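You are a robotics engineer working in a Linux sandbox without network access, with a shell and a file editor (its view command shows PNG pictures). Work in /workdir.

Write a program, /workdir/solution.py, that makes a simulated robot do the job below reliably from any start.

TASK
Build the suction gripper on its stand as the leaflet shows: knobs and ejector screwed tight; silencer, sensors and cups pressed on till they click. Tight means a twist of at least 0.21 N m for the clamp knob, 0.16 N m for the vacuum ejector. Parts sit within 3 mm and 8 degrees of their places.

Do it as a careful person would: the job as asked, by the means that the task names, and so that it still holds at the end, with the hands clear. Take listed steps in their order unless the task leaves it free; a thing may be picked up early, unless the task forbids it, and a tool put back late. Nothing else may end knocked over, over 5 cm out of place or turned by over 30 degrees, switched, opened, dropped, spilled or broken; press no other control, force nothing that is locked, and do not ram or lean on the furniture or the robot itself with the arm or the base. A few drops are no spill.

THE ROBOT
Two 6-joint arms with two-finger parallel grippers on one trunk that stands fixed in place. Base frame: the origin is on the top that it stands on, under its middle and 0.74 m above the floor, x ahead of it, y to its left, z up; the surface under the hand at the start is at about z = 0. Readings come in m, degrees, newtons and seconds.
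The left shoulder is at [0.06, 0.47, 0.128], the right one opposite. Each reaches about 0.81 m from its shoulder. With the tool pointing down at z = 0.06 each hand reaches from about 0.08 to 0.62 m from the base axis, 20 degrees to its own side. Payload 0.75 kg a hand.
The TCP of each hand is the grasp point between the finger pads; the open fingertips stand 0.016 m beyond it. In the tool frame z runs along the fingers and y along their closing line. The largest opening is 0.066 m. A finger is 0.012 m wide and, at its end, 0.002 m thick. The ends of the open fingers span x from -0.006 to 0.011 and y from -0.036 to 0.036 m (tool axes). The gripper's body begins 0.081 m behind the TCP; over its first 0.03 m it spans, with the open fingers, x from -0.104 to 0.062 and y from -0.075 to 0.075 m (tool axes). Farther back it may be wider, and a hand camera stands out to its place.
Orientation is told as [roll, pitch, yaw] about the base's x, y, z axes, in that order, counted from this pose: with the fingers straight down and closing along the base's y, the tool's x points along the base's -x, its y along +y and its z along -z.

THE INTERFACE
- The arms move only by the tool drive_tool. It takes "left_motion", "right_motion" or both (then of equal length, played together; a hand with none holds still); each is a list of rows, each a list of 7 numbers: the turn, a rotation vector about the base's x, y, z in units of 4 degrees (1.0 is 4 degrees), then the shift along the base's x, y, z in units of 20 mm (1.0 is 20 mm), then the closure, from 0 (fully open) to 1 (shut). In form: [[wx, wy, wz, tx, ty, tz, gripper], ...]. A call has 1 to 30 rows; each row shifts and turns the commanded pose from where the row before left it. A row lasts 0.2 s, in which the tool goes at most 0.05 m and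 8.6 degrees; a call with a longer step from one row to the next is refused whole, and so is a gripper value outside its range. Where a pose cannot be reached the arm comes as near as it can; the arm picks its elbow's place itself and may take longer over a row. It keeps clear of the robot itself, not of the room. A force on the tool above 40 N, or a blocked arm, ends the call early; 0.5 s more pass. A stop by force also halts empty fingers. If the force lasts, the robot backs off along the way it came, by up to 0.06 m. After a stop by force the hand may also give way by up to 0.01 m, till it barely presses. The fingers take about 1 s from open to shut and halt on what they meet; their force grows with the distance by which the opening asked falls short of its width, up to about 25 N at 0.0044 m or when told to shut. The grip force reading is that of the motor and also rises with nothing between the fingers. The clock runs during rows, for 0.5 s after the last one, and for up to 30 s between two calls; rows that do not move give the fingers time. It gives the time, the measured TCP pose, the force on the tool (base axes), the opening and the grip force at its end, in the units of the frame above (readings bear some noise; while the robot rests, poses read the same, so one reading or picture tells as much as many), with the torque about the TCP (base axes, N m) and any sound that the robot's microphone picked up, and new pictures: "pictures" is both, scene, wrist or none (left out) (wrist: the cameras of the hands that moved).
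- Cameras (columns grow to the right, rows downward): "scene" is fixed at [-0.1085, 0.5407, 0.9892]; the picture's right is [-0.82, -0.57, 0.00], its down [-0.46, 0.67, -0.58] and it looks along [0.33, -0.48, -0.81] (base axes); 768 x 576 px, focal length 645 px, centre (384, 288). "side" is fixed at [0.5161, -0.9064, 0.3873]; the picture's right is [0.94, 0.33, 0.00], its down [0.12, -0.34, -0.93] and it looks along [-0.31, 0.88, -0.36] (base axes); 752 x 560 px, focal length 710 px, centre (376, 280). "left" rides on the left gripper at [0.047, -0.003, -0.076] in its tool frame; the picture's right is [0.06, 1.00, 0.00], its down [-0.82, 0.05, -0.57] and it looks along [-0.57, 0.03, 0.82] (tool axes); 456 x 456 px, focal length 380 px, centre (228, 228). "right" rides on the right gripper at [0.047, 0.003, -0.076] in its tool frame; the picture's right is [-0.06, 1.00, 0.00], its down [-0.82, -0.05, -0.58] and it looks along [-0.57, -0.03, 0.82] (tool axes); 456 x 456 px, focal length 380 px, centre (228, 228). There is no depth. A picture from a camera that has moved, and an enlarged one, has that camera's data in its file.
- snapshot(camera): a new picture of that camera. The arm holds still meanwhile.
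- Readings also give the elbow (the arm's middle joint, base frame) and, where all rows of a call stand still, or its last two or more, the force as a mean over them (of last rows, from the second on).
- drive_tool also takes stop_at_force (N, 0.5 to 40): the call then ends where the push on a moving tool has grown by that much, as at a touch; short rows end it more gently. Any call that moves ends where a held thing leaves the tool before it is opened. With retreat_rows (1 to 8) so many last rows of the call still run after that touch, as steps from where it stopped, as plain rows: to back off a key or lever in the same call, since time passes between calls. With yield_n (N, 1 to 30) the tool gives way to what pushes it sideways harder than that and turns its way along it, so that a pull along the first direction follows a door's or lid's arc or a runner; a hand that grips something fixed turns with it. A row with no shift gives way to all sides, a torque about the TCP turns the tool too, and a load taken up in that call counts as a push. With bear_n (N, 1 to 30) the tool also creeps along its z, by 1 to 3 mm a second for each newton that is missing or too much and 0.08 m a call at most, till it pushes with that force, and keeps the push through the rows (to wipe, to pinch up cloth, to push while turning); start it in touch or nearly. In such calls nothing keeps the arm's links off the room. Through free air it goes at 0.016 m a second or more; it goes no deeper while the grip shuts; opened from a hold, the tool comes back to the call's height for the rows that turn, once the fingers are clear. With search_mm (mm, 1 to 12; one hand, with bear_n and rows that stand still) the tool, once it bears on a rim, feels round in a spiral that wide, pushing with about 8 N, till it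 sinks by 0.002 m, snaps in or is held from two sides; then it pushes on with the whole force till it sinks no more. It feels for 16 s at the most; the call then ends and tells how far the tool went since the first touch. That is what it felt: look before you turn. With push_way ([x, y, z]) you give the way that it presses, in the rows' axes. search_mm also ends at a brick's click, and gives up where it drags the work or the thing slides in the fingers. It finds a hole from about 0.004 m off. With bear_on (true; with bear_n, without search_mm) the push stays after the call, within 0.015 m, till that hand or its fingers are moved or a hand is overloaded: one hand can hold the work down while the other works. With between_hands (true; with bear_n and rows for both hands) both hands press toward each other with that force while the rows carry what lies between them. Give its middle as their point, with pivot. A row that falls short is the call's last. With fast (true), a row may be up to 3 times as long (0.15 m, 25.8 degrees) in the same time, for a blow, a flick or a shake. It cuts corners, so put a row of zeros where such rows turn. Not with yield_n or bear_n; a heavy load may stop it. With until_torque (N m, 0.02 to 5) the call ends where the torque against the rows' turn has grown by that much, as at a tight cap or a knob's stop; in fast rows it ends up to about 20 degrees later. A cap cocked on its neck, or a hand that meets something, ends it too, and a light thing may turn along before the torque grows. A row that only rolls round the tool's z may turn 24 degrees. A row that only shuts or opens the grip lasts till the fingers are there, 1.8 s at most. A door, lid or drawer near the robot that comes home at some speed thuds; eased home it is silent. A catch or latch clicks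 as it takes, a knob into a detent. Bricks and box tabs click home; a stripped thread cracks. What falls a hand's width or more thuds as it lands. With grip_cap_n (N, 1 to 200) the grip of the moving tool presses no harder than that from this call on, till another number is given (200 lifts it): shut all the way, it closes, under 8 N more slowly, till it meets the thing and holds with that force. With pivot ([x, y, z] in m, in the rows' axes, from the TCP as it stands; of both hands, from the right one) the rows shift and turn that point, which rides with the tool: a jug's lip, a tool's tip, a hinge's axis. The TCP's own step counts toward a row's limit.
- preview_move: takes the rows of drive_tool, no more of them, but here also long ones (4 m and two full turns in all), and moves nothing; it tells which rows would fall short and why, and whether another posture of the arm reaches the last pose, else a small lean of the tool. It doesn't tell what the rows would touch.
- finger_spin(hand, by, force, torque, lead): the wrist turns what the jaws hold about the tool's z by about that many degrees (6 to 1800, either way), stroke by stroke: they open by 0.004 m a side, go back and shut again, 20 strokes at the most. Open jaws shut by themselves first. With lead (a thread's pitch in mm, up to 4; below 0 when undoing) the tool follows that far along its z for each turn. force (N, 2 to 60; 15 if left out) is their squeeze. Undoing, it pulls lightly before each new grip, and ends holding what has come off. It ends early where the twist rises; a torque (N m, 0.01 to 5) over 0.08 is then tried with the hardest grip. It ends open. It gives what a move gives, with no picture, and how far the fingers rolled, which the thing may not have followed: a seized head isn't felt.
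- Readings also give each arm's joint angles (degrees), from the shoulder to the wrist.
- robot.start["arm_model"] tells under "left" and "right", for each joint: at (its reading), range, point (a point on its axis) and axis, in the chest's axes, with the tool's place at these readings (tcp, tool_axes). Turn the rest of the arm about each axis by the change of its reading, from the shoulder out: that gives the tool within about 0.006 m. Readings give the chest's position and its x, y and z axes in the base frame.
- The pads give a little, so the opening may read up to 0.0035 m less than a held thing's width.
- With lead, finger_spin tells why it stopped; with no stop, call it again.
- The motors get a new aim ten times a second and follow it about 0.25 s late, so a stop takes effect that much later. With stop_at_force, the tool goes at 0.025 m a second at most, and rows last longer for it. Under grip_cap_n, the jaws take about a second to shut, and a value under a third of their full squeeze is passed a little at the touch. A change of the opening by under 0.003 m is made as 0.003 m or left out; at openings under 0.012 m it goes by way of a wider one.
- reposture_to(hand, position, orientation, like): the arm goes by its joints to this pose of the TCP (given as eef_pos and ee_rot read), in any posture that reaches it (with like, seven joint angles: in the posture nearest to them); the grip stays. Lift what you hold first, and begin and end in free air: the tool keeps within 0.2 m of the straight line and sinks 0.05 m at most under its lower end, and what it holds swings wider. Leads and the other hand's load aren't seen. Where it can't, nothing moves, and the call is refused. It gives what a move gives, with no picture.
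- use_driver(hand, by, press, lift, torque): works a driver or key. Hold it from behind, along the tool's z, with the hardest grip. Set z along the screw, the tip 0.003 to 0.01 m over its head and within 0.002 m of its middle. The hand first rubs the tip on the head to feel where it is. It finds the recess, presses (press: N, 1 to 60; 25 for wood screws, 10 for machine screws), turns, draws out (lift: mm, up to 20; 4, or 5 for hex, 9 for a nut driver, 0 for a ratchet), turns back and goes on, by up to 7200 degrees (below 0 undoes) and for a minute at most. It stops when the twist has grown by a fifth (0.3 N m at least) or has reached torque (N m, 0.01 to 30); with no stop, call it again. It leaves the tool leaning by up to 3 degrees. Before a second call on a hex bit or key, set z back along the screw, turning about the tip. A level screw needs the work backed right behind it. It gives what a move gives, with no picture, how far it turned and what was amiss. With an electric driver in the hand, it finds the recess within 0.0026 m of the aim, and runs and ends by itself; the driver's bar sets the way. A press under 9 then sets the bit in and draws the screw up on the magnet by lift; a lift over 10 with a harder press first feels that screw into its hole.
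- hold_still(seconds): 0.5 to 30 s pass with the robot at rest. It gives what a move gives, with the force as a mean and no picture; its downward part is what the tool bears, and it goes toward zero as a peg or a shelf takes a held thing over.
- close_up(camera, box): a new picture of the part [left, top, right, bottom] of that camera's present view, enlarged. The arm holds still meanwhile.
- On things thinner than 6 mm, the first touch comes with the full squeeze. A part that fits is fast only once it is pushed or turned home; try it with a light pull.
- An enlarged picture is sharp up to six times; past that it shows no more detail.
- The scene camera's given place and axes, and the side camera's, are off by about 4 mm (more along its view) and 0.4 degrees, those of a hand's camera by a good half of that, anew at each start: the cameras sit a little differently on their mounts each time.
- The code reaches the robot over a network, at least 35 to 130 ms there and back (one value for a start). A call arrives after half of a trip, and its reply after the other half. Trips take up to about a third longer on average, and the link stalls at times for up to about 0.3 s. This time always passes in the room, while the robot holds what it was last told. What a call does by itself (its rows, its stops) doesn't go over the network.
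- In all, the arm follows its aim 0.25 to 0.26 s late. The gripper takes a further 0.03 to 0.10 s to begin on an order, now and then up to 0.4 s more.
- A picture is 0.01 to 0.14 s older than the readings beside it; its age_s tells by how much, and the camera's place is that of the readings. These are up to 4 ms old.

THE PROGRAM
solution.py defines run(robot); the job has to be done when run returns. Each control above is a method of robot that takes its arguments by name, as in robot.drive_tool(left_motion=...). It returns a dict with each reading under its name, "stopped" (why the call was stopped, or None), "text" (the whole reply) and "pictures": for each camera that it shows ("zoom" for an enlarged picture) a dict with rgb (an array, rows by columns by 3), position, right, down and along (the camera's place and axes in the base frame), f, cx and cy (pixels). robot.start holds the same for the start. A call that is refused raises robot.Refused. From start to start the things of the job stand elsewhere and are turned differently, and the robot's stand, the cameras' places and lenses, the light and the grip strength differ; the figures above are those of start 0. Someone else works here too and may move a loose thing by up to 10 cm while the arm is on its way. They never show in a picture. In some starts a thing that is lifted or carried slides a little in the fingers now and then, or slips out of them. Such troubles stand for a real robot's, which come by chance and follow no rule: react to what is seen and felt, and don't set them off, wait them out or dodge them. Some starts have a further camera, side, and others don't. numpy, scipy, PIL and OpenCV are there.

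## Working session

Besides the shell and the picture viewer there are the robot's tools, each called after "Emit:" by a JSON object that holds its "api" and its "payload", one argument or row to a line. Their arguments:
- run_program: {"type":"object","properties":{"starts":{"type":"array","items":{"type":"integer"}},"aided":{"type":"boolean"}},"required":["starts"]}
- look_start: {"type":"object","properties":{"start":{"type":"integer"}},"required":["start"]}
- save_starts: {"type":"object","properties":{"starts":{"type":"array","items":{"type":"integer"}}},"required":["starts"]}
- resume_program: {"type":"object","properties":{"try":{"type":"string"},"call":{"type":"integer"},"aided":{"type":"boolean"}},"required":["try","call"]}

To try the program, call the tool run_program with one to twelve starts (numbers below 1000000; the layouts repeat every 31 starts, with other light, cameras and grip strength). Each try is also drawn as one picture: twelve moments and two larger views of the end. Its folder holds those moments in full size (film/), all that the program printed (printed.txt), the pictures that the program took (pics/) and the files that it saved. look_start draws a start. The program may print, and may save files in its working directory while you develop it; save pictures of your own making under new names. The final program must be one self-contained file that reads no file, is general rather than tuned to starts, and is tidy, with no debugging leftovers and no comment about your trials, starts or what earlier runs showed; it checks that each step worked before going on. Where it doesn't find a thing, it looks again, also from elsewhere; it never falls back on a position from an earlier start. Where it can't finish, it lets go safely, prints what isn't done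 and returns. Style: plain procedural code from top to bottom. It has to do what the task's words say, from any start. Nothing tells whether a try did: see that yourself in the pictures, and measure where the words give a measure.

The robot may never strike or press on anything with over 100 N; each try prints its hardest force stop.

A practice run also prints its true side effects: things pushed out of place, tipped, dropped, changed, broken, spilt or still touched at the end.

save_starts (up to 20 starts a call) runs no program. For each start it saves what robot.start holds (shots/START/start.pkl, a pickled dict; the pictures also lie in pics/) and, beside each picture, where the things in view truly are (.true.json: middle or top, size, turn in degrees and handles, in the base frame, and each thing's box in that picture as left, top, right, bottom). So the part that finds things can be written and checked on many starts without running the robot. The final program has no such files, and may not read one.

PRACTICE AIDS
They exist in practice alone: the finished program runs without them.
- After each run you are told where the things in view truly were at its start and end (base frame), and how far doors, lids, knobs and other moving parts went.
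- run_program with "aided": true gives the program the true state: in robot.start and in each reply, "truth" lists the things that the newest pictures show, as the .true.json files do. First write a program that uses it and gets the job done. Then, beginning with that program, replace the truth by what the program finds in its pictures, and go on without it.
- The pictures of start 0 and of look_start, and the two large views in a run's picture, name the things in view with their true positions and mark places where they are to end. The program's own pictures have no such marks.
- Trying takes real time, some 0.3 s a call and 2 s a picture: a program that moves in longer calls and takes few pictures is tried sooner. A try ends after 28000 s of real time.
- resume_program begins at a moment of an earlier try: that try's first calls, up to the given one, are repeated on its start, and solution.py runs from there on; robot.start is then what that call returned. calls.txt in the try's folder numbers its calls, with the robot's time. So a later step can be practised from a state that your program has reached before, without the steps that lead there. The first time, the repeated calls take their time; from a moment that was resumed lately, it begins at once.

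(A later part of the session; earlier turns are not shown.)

```bash
cd /workdir && wc -l src/*.py dev/*.py && cat src/a_kin.py src/b_shape.py
```

```text
   123 src/a_kin.py
   106 src/b_shape.py
   161 src/c_fit.py
    51 src/d_models.py
    85 src/e_parts.py
    72 src/f_room.py
   178 src/g_move.py
   225 src/h_look.py
   212 src/i_find.py
    91 src/j_survey.py
    18 dev/an2.py
     9 dev/an3.py
    24 dev/an4.py
    28 dev/an5.py
    10 dev/cal1.py
    17 dev/cal2.py
    23 dev/cal3.py
    40 dev/cal4.py
    17 dev/cal5.py
    22 dev/cal6.py
    16 dev/col.py
    26 dev/det1.py
    28 dev/dims.py
    38 dev/exp2.py
    35 dev/exp3.py
     7 dev/exp4.py
    41 dev/exp_base.py
    27 dev/fake.py
    27 dev/fingerfit.py
    34 dev/fingerfit2.py
    39 dev/fixtures.py
    28 dev/hook.py
    47 dev/kinfit.py
    16 dev/lib.py
    15 dev/mont.py
    45 dev/parts1.py
    27 dev/parts2.py
    11 dev/parts3.py
    16 dev/parts4.py
    43 dev/runlog.py
    34 dev/standfit.py
    22 dev/standfit2.py
    22 dev/stats.py
    12 dev/table.py
    14 dev/util.py
  2182 total
import time
import numpy as np
import cv2
from scipy.spatial.transform import Rotation

DEG = np.pi / 180
MM = 0.001
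EX, EY, EZ = np.eye(3)
SIDES = ("left", "right")
PAIR = (1, -1)

S = {}    # all that the program knows about the robot and the room


# ---------------------------------------------------------------- poses (4 x 4 matrices, metres)

def unit(v):
    return v / max(np.linalg.norm(v), 1e-12)


def turn(rotvec):
    return cv2.Rodrigues(np.asarray(rotvec, float))[0]


def rotvec(R):
    return Rotation.from_matrix(R[:3, :3]).as_rotvec()


def rot_y(a):
    c, s = np.cos(a), np.sin(a)
    return np.array([[c, 0, s], [0, 1, 0], [-s, 0, c]])


def rot_z(a):
    c, s = np.cos(a), np.sin(a)
    return np.array([[c, -s, 0], [s, c, 0], [0, 0, 1]])


def pose(p=(0, 0, 0), R=None):
    T = np.eye(4)
    T[:3, 3] = p
    if R is not None:
        T[:3, :3] = R
    return T


def inv(T):
    return pose(-T[:3, :3].T @ T[:3, 3], T[:3, :3].T)


def apply(T, P):
    return np.asarray(P, float) @ T[:3, :3].T + T[:3, 3]


def shifted(T, d):
    return pose(T[:3, 3] + d, T[:3, :3])


def wrap(a):
    return (a + np.pi) % (2 * np.pi) - np.pi


def angle(a, b):
    return float(np.arccos(np.clip(unit(a) @ unit(b), -1, 1)))


def between(A, B, s):
    return pose(A[:3, 3] + s * (B[:3, 3] - A[:3, 3]), turn(s * rotvec(B[:3, :3] @ A[:3, :3].T)) @ A[:3, :3])


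DOWN = np.diag([-1.0, 1.0, -1.0])

# ---------------------------------------------------------------- arm kinematics

SHOULDER = {"left": np.array([0.06, 0.47, 0.128]), "right": np.array([0.06, -0.47, 0.128])}
UPPER, FORE, HAND, CRANK = 0.30594, 0.3, 0.1998, np.arctan(0.2)
Q_LOW = np.array([-175, -104, 2, -175, -105, -175]) * DEG
Q_HIGH = np.array([175, 70, 178, 175, 126, 175]) * DEG


def arm_points(q):
    """Elbow and wrist centre, from the shoulder."""
    out = np.array([np.cos(q[0]), np.sin(q[0]), 0])
    elbow = UPPER * (np.sin(q[1] + CRANK) * out + np.cos(q[1] + CRANK) * EZ)
    return elbow, elbow + FORE * (np.sin(q[1] + q[2]) * out + np.cos(q[1] + q[2]) * EZ)


def arm_pose(q):
    R = rot_z(q[0]) @ rot_y(q[1] + q[2]) @ rot_z(q[3]) @ rot_y(q[4]) @ rot_z(q[5])
    return pose(arm_points(q)[1] + HAND * R[:, 2], R)


def arm_angles(T):
    """Joint angles for a tool pose given from the shoulder (elbow up, wrist bent down), or None beyond reach."""
    w = T[:3, 3] - HAND * T[:3, 2]
    r, d = np.hypot(w[0], w[1]), np.linalg.norm(w)
    if not 0.05 < d < UPPER + FORE - 1e-4:
        return None
    upper = np.arctan2(r, w[2]) - np.arccos((UPPER ** 2 + d * d - FORE ** 2) / (2 * UPPER * d))
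    fore = np.arctan2(r - UPPER * np.sin(upper), w[2] - UPPER * np.cos(upper))
    waist = np.arctan2(w[1], w[0])
    W = (rot_z(waist) @ rot_y(fore)).T @ T[:3, :3]
    return np.array([waist, upper - CRANK, fore - upper + CRANK, np.arctan2(W[1, 2], W[0, 2]),
                     np.arccos(np.clip(W[2, 2], -1, 1)), np.arctan2(W[2, 1], -W[2, 0])])


def forward(side, q):
    """The true tool pose at true joint angles."""
    return S["base"][side] @ arm_pose(q)


def inverse(side, T):
    return arm_angles(inv(S["base"][side]) @ T)


def read_pose(reply, side):
    R = Rotation.from_euler("xyz", reply[side + "_ee_rot"], degrees=True).as_matrix()
    return pose(reply[side + "_eef_pos"], R @ DOWN)


def read_angles(side, T):
    """The motors' angles behind a tool pose as the robot tells it."""
    return arm_angles(shifted(T, -SHOULDER[side]))

# ---------------------------------------------------------------- shapes (given in mm)

def lathe(colour, profile, x=0, y=0):
    """A turned body: (z, radius) corners from the bottom up."""
    out = [("ring", x, y, z, r) for z, r in profile if r > 0]
    return out + [("cone", x, y, a[0], b[0], a[1], b[1], colour)
                  for a, b in zip(profile, profile[1:]) if b[0] > a[0]]


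def rod(colour, z0, z1, r, x=0, y=0):
    return lathe(colour, [(z0, r), (z1, r)], x, y)


def loop(corners):
    return [("line", *a, *b) for a, b in zip(corners, corners[1:] + corners[:1])]


def star(z, r, swell, corners, x=0, phase=0.0):
    """A closed line round an axis, with six lobes if it swells."""
    return loop([(x + (r + swell * np.cos(6 * a)) * np.cos(a), (r + swell * np.cos(6 * a)) * np.sin(a), z)
                 for a in phase + np.arange(corners) * 2 * np.pi / corners])


def oblong(z, hx, hy, x=0, y=0):
    return loop([(x - hx, y - hy, z), (x + hx, y - hy, z), (x + hx, y + hy, z), (x - hx, y + hy, z)])


def block(colour, z0, z1, hx, hy, x=0, y=0):
    posts = [("line", x + a, y + b, z0, x + a, y + b, z1) for a in (-hx, hx) for b in (-hy, hy)]
    return [("box", x, y, z0, z1, hx, hy, colour)] + oblong(z0, hx, hy, x, y) + oblong(z1, hx, hy, x, y) + posts


def shape(items):
    model = {}
    for kind, n in (("cone", 6), ("box", 6), ("ring", 4), ("line", 6)):
        model[kind] = np.array([i[1:n + 1] for i in items if i[0] == kind], float).reshape(-1, n) * MM
    model["colour"] = [i[7] for kind in ("cone", "box") for i in items if i[0] == kind]
    circle = np.c_[np.cos(np.arange(16) * np.pi / 8), np.sin(np.arange(16) * np.pi / 8)]
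    square = np.sign(circle + 1e-3)
    model["hulls"] = np.array([np.vstack([np.c_[(x, y) + circle * r, np.full(16, z)] for z, r in ((z0, r0), (z1, r1))])
                               for x, y, z0, z1, r0, r1 in model["cone"]]
                              + [np.vstack([np.c_[(x, y) + square * (hx, hy), np.full(16, z)] for z in (z0, z1)])
                                 for x, y, z0, z1, hx, hy in model["box"]]).reshape(-1, 32, 3)
    corners = np.vstack([model["hulls"].reshape(-1, 3), model["line"].reshape(-1, 3)])
    model["middle"] = (corners.min(0) + corners.max(0)) / 2
    model["radius"] = np.linalg.norm(corners - model["middle"], axis=1).max()
    return model


def spread(lengths, step, least):
    """Sample evenly along several edges: each sample's edge and its fraction along it."""
    n = np.clip(np.ceil(lengths / step - 0.013), least, 60).astype(int)
    edge = np.repeat(np.arange(len(n)), n)
    return edge, (np.arange(n.sum()) - np.repeat(np.cumsum(n) - n, n) + 0.5) / n[edge]


def outline(model, eye, step):
    """Points and tangents on all edges and contours of a shape, as seen from the eye."""
    x, y, z0, z1, r0, r1 = model["cone"].T
    dx, dy = eye[0] - x, eye[1] - y
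    graze = (r0 + (r1 - r0) * (eye[2] - z0) / (z1 - z0)) / np.maximum(np.hypot(dx, dy), 1e-9)
    lines = [model["line"]]
    for sign in (1, -1):
        a = np.arctan2(dy, dx) + sign * np.arccos(np.clip(graze, -1, 1))
        c, s = np.cos(a), np.sin(a)
        lines.append(np.c_[x + r0 * c, y + r0 * s, z0, x + r1 * c, y + r1 * s, z1][abs(graze) < 0.98])
    lines = np.vstack(lines)
    span = lines[:, 3:] - lines[:, :3]
    e, s = spread(np.linalg.norm(span, axis=1), step, 1)
    ring, a = spread(2 * np.pi * model["ring"][:, 3], step, 8)
    ring, a = model["ring"][ring], 2 * np.pi * a
    P = np.vstack([lines[e, :3] + (0.04 + 0.92 * s)[:, None] * span[e],
                   ring[:, :3] + ring[:, 3:] * np.c_[np.cos(a), np.sin(a), 0 * a]])
    T = np.vstack([span[e], np.c_[-np.sin(a), np.cos(a), 0 * a]])
    return P, T / np.linalg.norm(T, axis=1, keepdims=True)


def slab(origin, way, low, high):
    with np.errstate(divide="ignore", invalid="ignore"):
        a, b = (low - origin) / way, (high - origin) / way
    return np.minimum(a, b), np.maximum(a, b)


def hidden(model, eye, P, grow=-0.1 * MM):
    """Which points the shape hides from the eye."""
    D = (P - eye).astype(np.float32)
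    dx, dy, dz = D[:, :1], D[:, 1:2], D[:, 2:] + np.float32(1e-9)
    out = np.zeros(len(P), bool)
    if len(model["cone"]):
        x, y, z0, z1, r0, r1 = (model["cone"] - [eye[0], eye[1], eye[2], eye[2], -grow, -grow]).T.astype(np.float32)
        t0, t1 = slab(0, dz, z0 - grow / 2, z1 + grow / 2)
        t0, t1 = np.maximum(t0, 0), np.minimum(t1, 1)
        k = (r1 - r0) / (z1 - z0)
        r, dr = r0 - k * z0, k * dz
        a = dx * dx + dy * dy - dr * dr
        nearest = np.clip((dx * x + dy * y + r * dr) / np.where(abs(a) < 1e-12, 1e-12, a), t0, t1)
        inside = [(t * dx - x) ** 2 + (t * dy - y) ** 2 < (r + t * dr) ** 2 for t in (t0, t1, nearest)]
        out |= ((t0 < t1) & (inside[0] | inside[1] | inside[2])).any(1)
    if len(model["box"]):
        x, y, z0, z1, hx, hy = (model["box"] + [0, 0, -grow, grow, grow, grow]).T
        spans = slab(eye[0], dx, x - hx, x + hx), slab(eye[1], dy, y - hy, y + hy), slab(eye[2], dz, z0, z1)
        t0 = np.maximum(np.maximum(spans[0][0], spans[1][0]), np.maximum(spans[2][0], 0))
        out |= (t0 < np.minimum(np.minimum(spans[0][1], spans[1][1]), np.minimum(spans[2][1], 1))).any(1)
    return out
```

```bash
cd /workdir && cat src/c_fit.py src/d_models.py src/e_parts.py
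```

```text
# ---------------------------------------------------------------- fitting shapes to pictures

def project(view, P):
    """Pixels (as array indices) and depths of points."""
    Q = (np.atleast_2d(P) - view["T"][:3, 3]) @ view["T"][:3, :3]
    depth = np.maximum(Q[:, 2], 1e-3)
    return Q[:, :2] / depth[:, None] * view["f"] + view["c"], depth


def sight(view, px):
    """The line of sight through pixels, scaled to unit depth."""
    px = (np.atleast_2d(px) - view["c"]) / view["f"]
    return np.c_[px, np.ones(len(px))] @ view["T"][:3, :3].T


def on_level(view, px, z):
    way = sight(view, px)
    return view["T"][:3, 3] + way * ((z - view["T"][2, 3]) / np.minimum(way[:, 2], -1e-3))[:, None]


def in_sight(view, px, margin=3):
    h, w = view["free"].shape
    ok = (px[:, 0] > margin) & (px[:, 0] < w - 1 - margin) & (px[:, 1] > margin) & (px[:, 1] < h - 1 - margin)
    ok[ok] = view["free"][px[ok, 1].round().astype(int), px[ok, 0].round().astype(int)] > 0
    return ok


def seen_edges(view, model, T, others=(), gap=5):
    """Visible edge samples of a shape at pose T, about gap pixels apart, in the shape's frame."""
    eye = apply(inv(T), view["T"][:3, 3])
    P, along = outline(model, eye, gap * np.linalg.norm(eye) / view["f"])
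    keep = in_sight(view, project(view, apply(T, P))[0])
    P, along = P[keep], along[keep]
    keep = ~hidden(model, eye, P)
    for other, place in others:
        back = inv(place)
        keep[keep] = ~hidden(other, apply(back, view["T"][:3, 3]), apply(back @ T, P[keep]), 0.7 * MM)
    return P[keep], along[keep]


def edge_normals(view, T, P, along):
    px = project(view, apply(T, P))[0]
    way = project(view, apply(T, P + 1e-4 * along))[0] - px
    way /= np.maximum(np.linalg.norm(way, axis=1, keepdims=True), 1e-9)
    return px, np.c_[-way[:, 1], way[:, 0]]


def find_edges(view, px, normal, reach):
    """For each sample the likeliest picture edge along its normal: offset and strength (0 to 1)."""
    half = int(np.ceil(2.2 * reach)) + 2
    s = np.arange(-half, half + 1, dtype=np.float32)
    profile = 0
    for aside in (-1.3, 0, 1.3):
        x = px[:, :1] + aside * normal[:, 1:] + s * normal[:, :1]
        y = px[:, 1:] - aside * normal[:, :1] + s * normal[:, 1:]
        profile = profile + cv2.remap(view["tone"], x.astype(np.float32), y.astype(np.float32), cv2.INTER_LINEAR,
                                      borderMode=cv2.BORDER_REPLICATE)
    slope = np.sqrt((((profile[:, 2:] - profile[:, :-2]) / 6) ** 2).sum(2))
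    mid = slope[:, 1:-1]
    strength = np.clip((mid - view["grain"]) / (mid + 6), 0, 1) * ((mid >= slope[:, :-2]) & (mid > slope[:, 2:]))
    best = np.argmax(strength ** 2 * np.exp(-0.5 * (s[2:-2] / reach) ** 2), axis=1)
    row = np.arange(len(px))
    a, b, c = slope[row, best], slope[row, best + 1], slope[row, best + 2]
    return s[2:-2][best] + np.clip(0.5 * (a - c) / np.minimum(a - 2 * b + c, -1e-6), -0.5, 0.5), strength[row, best]


def belief(centre, shift, spin, axes=np.eye(3)):
    """How far a pose may be off: mm along and degrees about the given axes, turning about centre."""
    rows = np.zeros((6, 6))
    rows[:3, :3] = axes.T / (np.ones(3) * shift * MM)[:, None]
    rows[3:, 3:] = axes.T / (np.ones(3) * spin * DEG)[:, None]
    return np.asarray(centre, float), rows.T @ rows


def nudged(T, centre, x):
    R = turn(x[3:])
    return pose(centre + x[:3] + R @ (T[:3, 3] - centre), R @ T[:3, :3])


def fit(views, model, start, prior, others=(), reaches=(5, 3, 2, 1.2, 1.2), mean=None):
    """Pull a shape's edges onto the pictures' edges. Gives the pose, how well it agrees (0 to 1),
    the number of samples and the information matrix."""
    centre, info = prior
    mean = start if mean is None else mean
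    R = start[:3, :3] @ mean[:3, :3].T
    x = np.r_[start[:3, 3] - centre - R @ (mean[:3, 3] - centre), rotvec(R)]
    T, agree, count, H = start, 0, 0, info
    for reach in reaches:
        found = []
        for view in views:
            P, along = seen_edges(view, model, T, others)
            if len(P) > 3:
                px, normal = edge_normals(view, T, P, along)
                offset, strength = find_edges(view, px, normal, reach)
                found.append((view, P, px + offset[:, None] * normal, normal, strength))
        if not found:
            return T, 0, 0, info
        for _ in range(3):
            H, g, good = info.copy(), -info @ x, []
            for view, P, target, normal, strength in found:
                W = apply(T, P)
                px, depth = project(view, W)
                miss = ((target - px) * normal).sum(1)
                slope = np.c_[normal * view["f"], -((px - view["c"]) * normal).sum(1)] / depth[:, None]
                slope = slope @ view["T"][:3, :3].T
                J = np.c_[slope, np.cross(W - centre - x[:3], slope)]
                weight = strength / (1 + (miss / (0.6 * reach)) ** 2) ** 2 / (0.5 + 0.5 * reach) ** 2
                H += J.T @ (J * weight[:, None])
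                g += J.T @ (weight * miss)
                good.append(np.minimum(2 * strength, 1) * np.exp(-0.5 * (miss / 1.0) ** 2))
            x = x + np.linalg.solve(H, g)
            T = nudged(mean, centre, x)
        good = np.concatenate(good)
        agree, count = good.mean(), len(good)
    return T, agree, count, H


def edge_maps(view):
    """Blurred edge strength in eight directions, at half size."""
    if "maps" not in view:
        small = cv2.pyrDown(view["tone"])
        gx, gy = cv2.Sobel(small, -1, 1, 0, scale=0.125), cv2.Sobel(small, -1, 0, 1, scale=0.125)
        xx, xy, yy = (gx * gx).sum(2), (gx * gy).sum(2), (gy * gy).sum(2)
        size, angle = np.sqrt(xx + yy), 0.5 * np.arctan2(2 * xy, xx - yy)
        size = np.clip((size - view["grain"]) / (size + 8), 0, 1) * (view["free"][::2, ::2] > 0)
        view["maps"] = np.array([cv2.GaussianBlur(size * (np.cos(angle - k * np.pi / 8) ** 8 - 0.2), (0, 0), 0.8)
                                 for k in range(8)], np.float32)
    return view["maps"]


def slide(view, model, T, radius, others=(), keep=1):
    """Shift a shape across the picture to where its edges match best: a list of (score, pose)."""
    P, along = seen_edges(view, model, T, others, gap=8)
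    if len(P) < 8:
        return []
    pick = np.linspace(0, len(P) - 1, min(len(P), 260)).astype(int)
    px, normal = edge_normals(view, T, P[pick], along[pick])
    r = int(radius / 2) + 1
    maps = np.pad(edge_maps(view), ((0, 0), (r, r), (r, r)))
    score = np.zeros((2 * r + 1, 2 * r + 1), np.float32)
    way = np.round(np.arctan2(normal[:, 1], normal[:, 0]) * 8 / np.pi).astype(int) % 8
    for (u, v), k in zip(np.round(px / 2).astype(int), way):
        score += maps[k, v:v + 2 * r + 1, u:u + 2 * r + 1]
    middle = apply(T, P.mean(0))
    at, depth = project(view, middle)
    out = []
    for _ in range(keep):
        v, u = np.unravel_index(score.argmax(), score.shape)
        step = (sight(view, at + [2 * (u - r), 2 * (v - r)]) - sight(view, at))[0] * depth[0]
        out.append((score[v, u] / len(px), shifted(T, step)))
        cv2.circle(score, (int(u), int(v)), 4, -1e3, -1)
    return out


def tone_of(rgb):
    """Brightness and two colour differences, and the grain of their gradients."""
    tone = cv2.transform(rgb.astype(np.float32), np.array([[0.3, 0.5, 0.2], [0.8, -0.8, 0], [0.4, 0.4, -0.8]]))
    tone = cv2.GaussianBlur(tone, (0, 0), 0.6)
    return tone, 0.6 * float(np.median(np.linalg.norm(tone[::3, 2::3] - tone[::3, :-2:3], axis=2))) + 0.3


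# ---------------------------------------------------------------- the fixtures, the parts and the hand (mm)

STAND = shape(
    block("grey", 0, 12, 79.1, 124.1) + rod("black", 12, 35.1, 30.9) + block("white", 11, 12.2, 6.6, 60, -68, 0)[:1] + oblong(12.2, 6.6, 60, -68, 0)
    + [i for s in PAIR for i in lathe("steel", [(35.1, 3.9), (44, 3.9), (46.1, 2.5)], 0, 21 * s)
       + block("black", 12, 35.8, 14.8, 9.8, 0, 85 * s)]
    + [i for s in PAIR for t in PAIR for i in rod("black", 12, 55.5, 6.8, 58 * t, 85 * s)
       + [("ring", 68 * t, 113 * s, 12.8, 4.5)]])
TRAY = shape(
    block("wood", 0, 14, 90, 120) + [("ring", 81 * t, 111 * s, 15, 4.5) for s in PAIR for t in PAIR]
    + [i for y in (-90, -30, 30, 90) for i in rod("steel", 14, 20, 2.7, -65, y) + rod("steel", 14, 22, 4.2, 0, y)]
    + rod("steel", 14, 19.3, 2.7, 65, 30) + rod("steel", 14, 20.4, 4, 65, 90)
    + [("ring", 65, y, 14, 5.75) for y in (-90, -30)])
LEAFLET = shape(loop([(0, -209, 2), (0, 209, 2), (150.6, 209, 262.3), (150.6, -209, 262.3)]))
LEAFLET_BULK = [(shape(block("white", 0, 302, 6, 211, 5, 0)), pose(R=rot_y(30 * DEG))),
                (shape(block("white", 0, 12, 110, 211, 115, 0) + block("white", 0, 110, 60, 211, 135, 0)), pose())]
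TRUNK = shape(rod("robot", 0, 45, 56) + rod("robot", 45, 110, 46) + rod("robot", 110, 800, 30, -8, 0)
              + [i for s in PAIR for i in rod("robot", 0, 12, 104, 60, 470 * s) + rod("robot", 12, 78, 56, 60, 470 * s)
                 + rod("robot", 78, 160, 42, 60, 470 * s) + block("robot", 0, 45, 80, 52, -60, 470 * s)])


def finger_edges(width):
    return shape([line for s in PAIR for y in [s * width / MM / 2] for line in (
        ("line", 9, y, 16, -1.4, y, 16), ("line", 9, y, 16, 17.4, y + 2.24 * s, -12),
        ("line", -1.4, y, 16, -10.4, y + 2.24 * s, -12))])


def finger_corners(width, s):
    corners = np.array([(9, 0, 16), (-1.4, 0, 16), (9, 2, 16), (23, 5, -36), (25, 5, -46), (25, 22, -46),
                        (19, 18, -24), (-27, 5, -40), (-27, 22, -40), (-20, 5, -75), (20, 5, -60), (20, 22, -60)])
    return (corners * MM + [0, width / 2, 0]) * [1, s, 1]


def finger_cloud():
    """Points on one finger, y counted from its gripping face."""
    points = []
    for back in (0, 3, 6, 10, 14, 19, 25, 32, 40, 48, 56, 66, 78, 90):
        low, high = (-1.4 - 0.45 * back, 9 + 0.28 * back) if back < 60 else (-27, 27) if back < 70 else (-20, 20)
        for x in np.linspace(low, high, 4 if back < 12 else 6):
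            points += [(x, 0.08 * min(back, 60), 16 - back), (x, min(1.5 + 0.42 * back, 23), 16 - back)]
    return np.array(points) * MM


FINGER = finger_cloud()
PALM = np.array([(x, y, -92, 12) for x in (-8, 8) for y in range(-66, 67, 12)]
                + [(x, y, -101, 6) for x in (-30, 30) for y in range(-60, 61, 15)]
                + [(52, 0, -84, 14), (38, 0, -93, 8), (-8, 0, -130, 36), (-8, 0, -165, 36), (0, 0, -200, 40)]
                + [(x, y, z, 11) for x, z in ((-101, -112), (-109, -126), (-86, -122), (-72, -133), (-55, -142))
                   for y in (-15, 0, 15)]) * MM


def spots(model, colour):
    """Points spread over those faces of a shape that have one colour."""
    points = []
    for hull, paint in zip(model["hulls"], model["colour"]):
        low, high = hull[:16:2], hull[16::2]
        if paint == colour:
            points += [0.7 * low + 0.3 * high, 0.3 * low + 0.7 * high]
            points += [end.mean(0) + s * (end - end.mean(0)) for end in (low, high) for s in (0.55, 0.8)]
    return np.unique(np.vstack(points).round(6), axis=0)


def part_kind(items, count, colour, rests, width, holds, entry, bulk=None, spins=None):
    """A kind of part. It stands on z = 0 as it is built in; rests are the tilts at which it can lie (degrees);
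    a hold is (lean of the fingers against its axis, height on the axis, depth from the fingertips);
    entry is how far it goes onto its seat; spins are the turns about its axis that leave it the same."""
    model = shape(items)
    bulk = shape(bulk) if bulk else model
    return {"model": model, "bulk": bulk, "skin": outline(bulk, np.ones(3), 6 * MM)[0], "count": count,
            "spots": spots(bulk, colour), "colour": colour, "rests": np.array(rests) * DEG, "width": width * MM, "entry": entry * MM, "spins": spins,
            "holds": [(lean * DEG, height * MM, depth * MM) for leans, height, depths in holds
                      for lean in sorted({s * a for a in leans for s in PAIR}) for depth in depths]}


KINDS = {
    "spine": part_kind(
        block("white", 0, 20, 15, 108) + lathe("steel", [(20, 4.5), (31.3, 4.5), (32, 3.8)])
        + [i for s in PAIR for i in lathe("steel", [(20, 3.95), (45, 3.95), (46, 2.95)], 0, 85 * s)
           + [("ring", 0, 44 * s, 20, 5)] + block("white", 20, 24.9, 15, 2.45, 0, 67.5 * s)
           + block("white", 20, 24.9, 15, 2.45, 0, 102.5 * s)],
        1, "white", [0], 30, [((0, 15, 30), 12, (8, 5))], 10, spins=(np.pi / 2, -np.pi / 2)),
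    "cross arm": part_kind(
        block("blue", 0, 12, 73, 13) + [("ring", 0, 0, 12, 4.45)]
        + [i for x in (-58, 58) for i in lathe("steel", [(16, 4.95), (41.9, 4.95), (43, 3.85)], x)
           + lathe("brass", [(43, 3.5), (49.7, 3.5), (51, 2.35)], x) + [("cone", x, 0, 12, 16, 8.2, 8.2, "steel")]
           + star(12, 9.4, 0, 6, x, np.pi / 6) + star(16, 9.4, 0, 6, x, np.pi / 6)],
        2, "blue", [0], 26, [((0,), 10, (4.5,)), ((15,), 10.5, (3.7,)), ((30,), 11, (3,))], 26, spins=(0, np.pi)),
    "knob": part_kind(
        rod("brass", 0, 9.5, 8.1) + star(9.5, 14, 1.04, 36) + star(18.5, 14, 1.04, 36) + star(20, 12.6, 1.04, 36)
        + [("ring", 0, 0, 20, 4.75), ("cone", 0, 0, 9.5, 18.5, 12.9, 12.9, "black")]
        + [("cone", 11.4 * np.cos(a), 11.4 * np.sin(a), 9.5, 18.5, 3.6, 3.6, "black") for a in np.arange(6) * np.pi / 3],
        2, "black", [0, 54, 90, 180], 29, [((0,), 14, (8, 5)), ((25, 45), 14, (6, 4)), ((130,), 14, (2,))], 14,
        bulk=rod("brass", 0, 9.5, 8.1) + rod("black", 9.5, 20, 15)),
    "ejector": part_kind(
        lathe("red", [(0, 13.9), (14.4, 13.9), (29.3, 13.9), (30, 13.2)]) + [("ring", 0, 0, 0, 5.5)]
        + lathe("brass", [(30, 3.5), (37, 3.5), (38, 2.6)]),
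        1, "red", [90, 0], 28, [((0,), 20, (11, 6)), ((40, 45, 50, 90), 16, (8, 5))], 12),
    "silencer": part_kind(
        lathe("white", [(0, 9), (22, 9), (24, 7)]) + [("ring", 0, 0, 0, 4.7)],
        1, "white", [90, 0, 180], 18, [((0, 20), 15, (8, 5)), ((45, 52, 60, 90, 135), 14, (5, 3.5))], 8),
    "sensor": part_kind(
        lathe("brass", [(0, 3.7), (1.3, 5), (11, 5)]) + rod("steel", 11, 41, 8)
        + lathe("orange", [(41, 8), (52, 8), (53, 7)])[1:],
        2, "orange", [90], 16, [((0, 20), 44, (9,)), ((45, 52, 60), 41, (4.5, 3.5)), ((70, 90, 110), 30, (4.5,))], 11),
    "spring": part_kind(
        rod("yellow", 1.5, 24.5, 8.45) + [("ring", 0, 0, z, 5.3) for z in (0.5, 25.5)],
        4, "yellow", [0, 90], 17, [((0, 20, 35), 16, (9, 5)), ((45, 52, 60, 90), 14, (4.5, 3.5))], 35,
        bulk=rod("yellow", 0, 26, 8.6)),
    "cup": part_kind(
        lathe("green", [(0, 8.7), (10, 9), (12, 15), (14, 16), (16.1, 14.3), (24, 17.5)]) + [("ring", 0, 0, 0, 4.6)],
        4, "green", [0, 59, 90, 180], 34, [((0, 15, 30, 45, 60), 20, (10, 6)), ((130,), 19, (2,))], 8),
}


def middle(part):
    return apply(part["T"], KINDS[part["kind"]]["model"]["middle"])


def tilt_of(T):
    return angle(T[:3, 2], EZ)


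def level_at(p):
    """The height of what lies under a point: the stand's plate, the tray or the table."""
    for T, half, top in ((S["stand"], (0.08, 0.125), 0.012), (S["tray"], (0.09, 0.12), 0.014)):
        if (abs(apply(inv(T), p)[:2]) < half).all():
            return top
    return 0.0


def resting(kind, p, yaw, tilt):
    """The pose of a part that lies with its middle over a point."""
    R = rot_z(yaw) @ rot_y(tilt)
    centre = R @ KINDS[kind]["model"]["middle"]
    return pose((p[0] - centre[0], p[1] - centre[1], level_at(p) - (KINDS[kind]["skin"] @ R[2]).min()), R)
```

```bash
cd /workdir && cat src/f_room.py src/g_move.py
```

```text
# ---------------------------------------------------------------- clearances

def fixtures():
    return [(STAND, S["stand"]), (TRAY, S["tray"])]


def solids(things):
    """All cones and boxes of some placed shapes: centres, axes, half sizes, roundness and reach."""
    centres, axes, halves, rounds = [], [], [], []
    for model, T in things:
        for rows, is_round in ((model["cone"], True), (model["box"], False)):
            half = rows[:, 4:].max(1, initial=0)[:, None] * [1, 1] if is_round else rows[:, 4:]
            centres.append(apply(T, np.c_[rows[:, :2], rows[:, 2:4].mean(1)]))
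            halves.append(np.c_[half, (rows[:, 3] - rows[:, 2]) / 2])
            axes += [T[:3, :3]] * len(rows)
            rounds += [is_round] * len(rows)
    centres, axes, halves = np.vstack(centres), np.array(axes), np.vstack(halves)
    return centres, axes, halves, np.array(rounds), np.einsum("mij,mj->mi", abs(axes), halves)


def room(but=()):
    """Everything that a hand has to keep off, except the given parts."""
    things = fixtures() + [(TRUNK, pose())] + [(model, S["leaflet"] @ T) for model, T in LEAFLET_BULK]
    return solids(things + [(KINDS[p["kind"]]["bulk"], p["T"]) for p in S["parts"] if all(p is not b for b in but)])


def distance(space, P, radius=0.0, far=0.03):
    """The least gap between balls round the points P and the solids of a room."""
    centres, axes, halves, rounds, reach = space
    pad = far + np.max(radius)
    near = ((centres + reach > P.min(0) - pad) & (centres - reach < P.max(0) + pad)).all(1)
    if not near.any():
        return far
    local = abs((P[None] - centres[near, None]) @ axes[near])
    out = local - halves[near, None]
    rings = rounds[near]
    out[rings, :, 0] = np.hypot(local[rings, :, 0], local[rings, :, 1]) - halves[near][rings, :1]
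    out[rings, :, 1] = -1
    gaps = np.sqrt((np.maximum(out, 0) ** 2).sum(2)) + np.minimum(out.max(2), 0)
    return min(far, float((gaps - radius).min()))


def finger_points(width):
    one = FINGER + [0, width / 2, 0]
    return np.vstack([one, one * [1, -1, 1]])


def finger_gap(space, T, width):
    return distance(space, apply(T, finger_points(width)))


def body_gap(space, side, T, q):
    """The least gap of the hand's body and the forearm to the room, the table, the upper arm and the other hand."""
    elbow, wrist = apply(S["base"][side], arm_points(q))
    palm, radius = apply(T, PALM[:, :3]), PALM[:, 3]
    forearm = wrist + np.linspace(0.15, 1, 7)[:, None] * (elbow - wrist)
    upper = SHOULDER[side] + np.linspace(0.15, 0.7, 6)[:, None] * (elbow - SHOULDER[side])
    other = apply(S["at"]["left" if side == "right" else "right"], [[0, 0, -0.11]])
    return min(distance(space, palm, radius), distance(space, forearm, 0.035), (palm[:, 2] - radius).min(),
               (np.linalg.norm(palm[:, None] - upper, axis=2) - radius[:, None]).min() - 0.03,
               (np.linalg.norm(palm - other, axis=1) - radius).min() - 0.13)


def reach(side, T, spare=3 * DEG):
    """Joint angles for a true tool pose, if the arm gets there with room to spare."""
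    q = inverse(side, T)
    if q is None or q[2] < 29 * DEG or q[4] < 18 * DEG:
        return None
    read = q - S["offsets"][side]
    return q if (read > Q_LOW + spare).all() and (read < Q_HIGH - spare).all() else None


# ---------------------------------------------------------------- moving the arms

OPEN = 0.066
SLACK = np.array([0.14, 0.68, 0.40, 0.17, 0.17, 0.22]) * DEG    # how far each joint trails its command, by friction


def call(name, **arguments):
    reply = getattr(S["robot"], name)(**arguments)
    if "left_eef_pos" in reply:
        S["reply"] = reply
        for side in SIDES:
            q = read_angles(side, read_pose(reply, side))
            S["q"][side] = S["q"][side] if q is None else q
        update_hands()
    return reply


def update_hands():
    S["at"] = {side: forward(side, S["q"][side] + S["offsets"][side]) for side in SIDES}


def opening(side):
    return S["reply"][side + "_grip_width"]


def row(A, B, side):
    return [float(v) for v in (*rotvec(B[:3, :3] @ A[:3, :3].T) / (4 * DEG), *(B[:3, 3] - A[:3, 3]) / 0.02,
                               S["closure"][side])]


def rows_to(A, B, side):
    n = int(max(np.linalg.norm(B[:3, 3] - A[:3, 3]) / 0.049, np.linalg.norm(rotvec(B @ inv(A))) / (8.5 * DEG))) + 1
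    return [row(between(A, B, i / n), between(A, B, (i + 1) / n), side) for i in range(n)]


def command(q, lead):
    """The pose to ask for, so that the soft joints come to rest at these readings."""
    T = arm_pose(q)
    swung = rot_z(q[0]) @ rot_y(q[1] + q[2])
    droop = [np.cross(axis, T[:3, 2])[2] for axis in (swung[:, 1], swung[:, 2], swung @ rot_z(q[3])[:, 1])]
    fore = np.sin(q[1] + q[2])
    sag = [0, 0.4 * droop[0] - 1.22 * np.sin(q[1] + CRANK) - 0.36 * fore, -0.39 * fore, 0.43 * droop[1],
           0.38 * droop[2], 0]
    return arm_pose(q + np.array(sag) * DEG + SLACK * lead)


def follow(side, path, rest=0, **options):
    """Drive along true joint angles, leading each joint by what its friction takes."""
    begin = S["q"][side]
    lead = S["lead"][side].copy()
    rows, before, aim = [], begin, command(begin, lead)
    for q in path:
        q = q - S["offsets"][side]
        lead = np.clip(lead + (q - before) / (0.06 * DEG + 0.06 * SLACK), -1, 1)
        ahead = command(q, lead)
        rows += rows_to(aim, ahead, side)
        before, aim = q, ahead
    rows += [row(aim, aim, side)] * rest
    pictures = options.pop("pictures", None)
    while rows:
        now, rows = (rows, []) if len(rows) <= 30 else (rows[:26], rows[26:])
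        wanted = {"pictures": pictures} if pictures and not rows else {}
        reply = call("drive_tool", **{side + "_motion": now}, **options, **wanted)
        if reply["stopped"]:
            S["lead"][side] = np.zeros(6)
            return reply
    stuck = abs(S["q"][side] - begin) < 0.08 * DEG
    S["lead"][side] = np.where(stuck, np.clip(lead + (before - S["q"][side]) / SLACK, -1, 1), lead)
    return reply


def eased(n):
    s = np.arange(1, n + 1) / n
    return 0.6 * s + 0.2 * (1 - np.cos(np.pi * s))


def swing(side, q0, q1):
    """An even path in joint space."""
    samples = [forward(side, q0 + s * (q1 - q0)) for s in np.linspace(0, 1, 5)]
    n = max(max(np.linalg.norm(b[:3, 3] - a[:3, 3]) / 0.036, np.linalg.norm(rotvec(b @ inv(a))) / (6.5 * DEG))
            for a, b in zip(samples, samples[1:]))
    return [q0 + s * (q1 - q0) for s in eased(int(4 * n) + 1)]


def line(side, A, B, pace=0.02):
    """Joint angles along a straight line, or None if some of it is out of reach."""
    n = int(max(np.linalg.norm(B[:3, 3] - A[:3, 3]) / pace, np.linalg.norm(rotvec(B @ inv(A))) / (5 * DEG))) + 1
    path = [inverse(side, between(A, B, s)) for s in eased(n)]
    if any(q is None for q in path) or abs(np.diff([inverse(side, A)] + path, axis=0)).max() > 0.6:
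        return None
    return path


def straight(side, T, pace=0.02, **options):
    path = line(side, S["at"][side], T, pace)
    if path is None:
        raise RuntimeError("a straight move is out of reach")
    return follow(side, path, **options)


def path_gap(space, side, path, width):
    held = S["held"][side]
    gap = 1.0
    for q in path:
        T = forward(side, q)
        gap = min(gap, body_gap(space, side, T, q), finger_gap(space, T, width), T[2, 3] - 0.016)
        if held:
            points = apply(T @ held["in_hand"], KINDS[held["kind"]]["skin"])
            gap = min(gap, distance(space, points), points[:, 2].min())
        if gap < 0:
            break
    return gap


def raised(side, q, height, most=0.57):
    """The same wrist angles with the wrist at least so high, drawn in as far as that needs."""
    T = forward(side, q)
    out = (T[:3, 3] - HAND * T[:3, 2] - SHOULDER[side])
    rise = max(height - T[2, 3], 0)
    radius = np.hypot(*out[:2])
    inward = radius - np.clip(radius, 0.22, min(most, np.sqrt(max(0.585 ** 2 - (out[2] + rise) ** 2, 0.05))))
    up = inverse(side, shifted(T, rise * EZ - inward * unit(out * [1, 1, 0])))
    if up is None:
        return q
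    up[3:] = np.where(abs(up[3:] - q[3:]) > 1, q[3:], up[3:])
    return np.clip(up, Q_LOW + S["offsets"][side] + 2 * DEG, Q_HIGH + S["offsets"][side] - 2 * DEG)


def route(side, goal, space):
    """The lowest way through free air to some joint angles."""
    here = S["q"][side] + S["offsets"][side]
    width = max(opening(side), OPEN * (1 - S["closure"][side]))
    wanted = min(0.018, 0.75 * min(path_gap(space, side, [q], width) for q in (here, goal)))
    ways = [[]]
    for most in (0.57, 0.45, 0.33):
        for height in (0.11, 0.15, 0.19, 0.24):
            a, b = raised(side, here, height, most), raised(side, goal, height, most)
            ways += [[a], [b], [a, b], [a, np.r_[a[:3], b[3:]], b], [a, np.r_[b[:3], a[3:]], b]]
    best = None
    for vias in ways:
        stops = [here] + vias + [goal]
        path = [q for a, b in zip(stops, stops[1:]) if abs(a - b).max() > 1e-6 for q in swing(side, a, b)] or [goal]
        gap = path_gap(space, side, path, width)
        if gap >= wanted:
            return path
        if best is None or gap > best[0]:
            best = gap, path
    if best[0] < min(wanted, 0.004):
        raise RuntimeError("no clear way for the %s arm" % side)
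    return best[1]


def travel(side, T, **options):
    park("left" if side == "right" else "right")
    S["busy"] = side
    return follow(side, route(side, inverse(side, T), room([S["held"][side]])), **options)


def set_opening(side, width):
    S["closure"][side] = float(np.clip(1 - width / OPEN, 0, 1))


def grip(side, width, **options):
    set_opening(side, width)
    return call("drive_tool", **{side + "_motion": [[0, 0, 0, 0, 0, 0, S["closure"][side]]]}, **options)


def tool_pose(p, yaw=0.0, tilt=0.0):
    """Fingers down, then leant so that the camera's side comes down, then turned about the vertical."""
    return pose(p, rot_z(yaw) @ rot_y(-tilt) @ DOWN)


def park(side):
    T = tool_pose(SHOULDER[side] + [0.27, 0.04 if side == "left" else -0.04, 0.14])
    if np.linalg.norm(S["at"][side][:3, 3] - T[:3, 3]) > 0.04:
        follow(side, route(side, inverse(side, T), room([S["held"][side]])))
```

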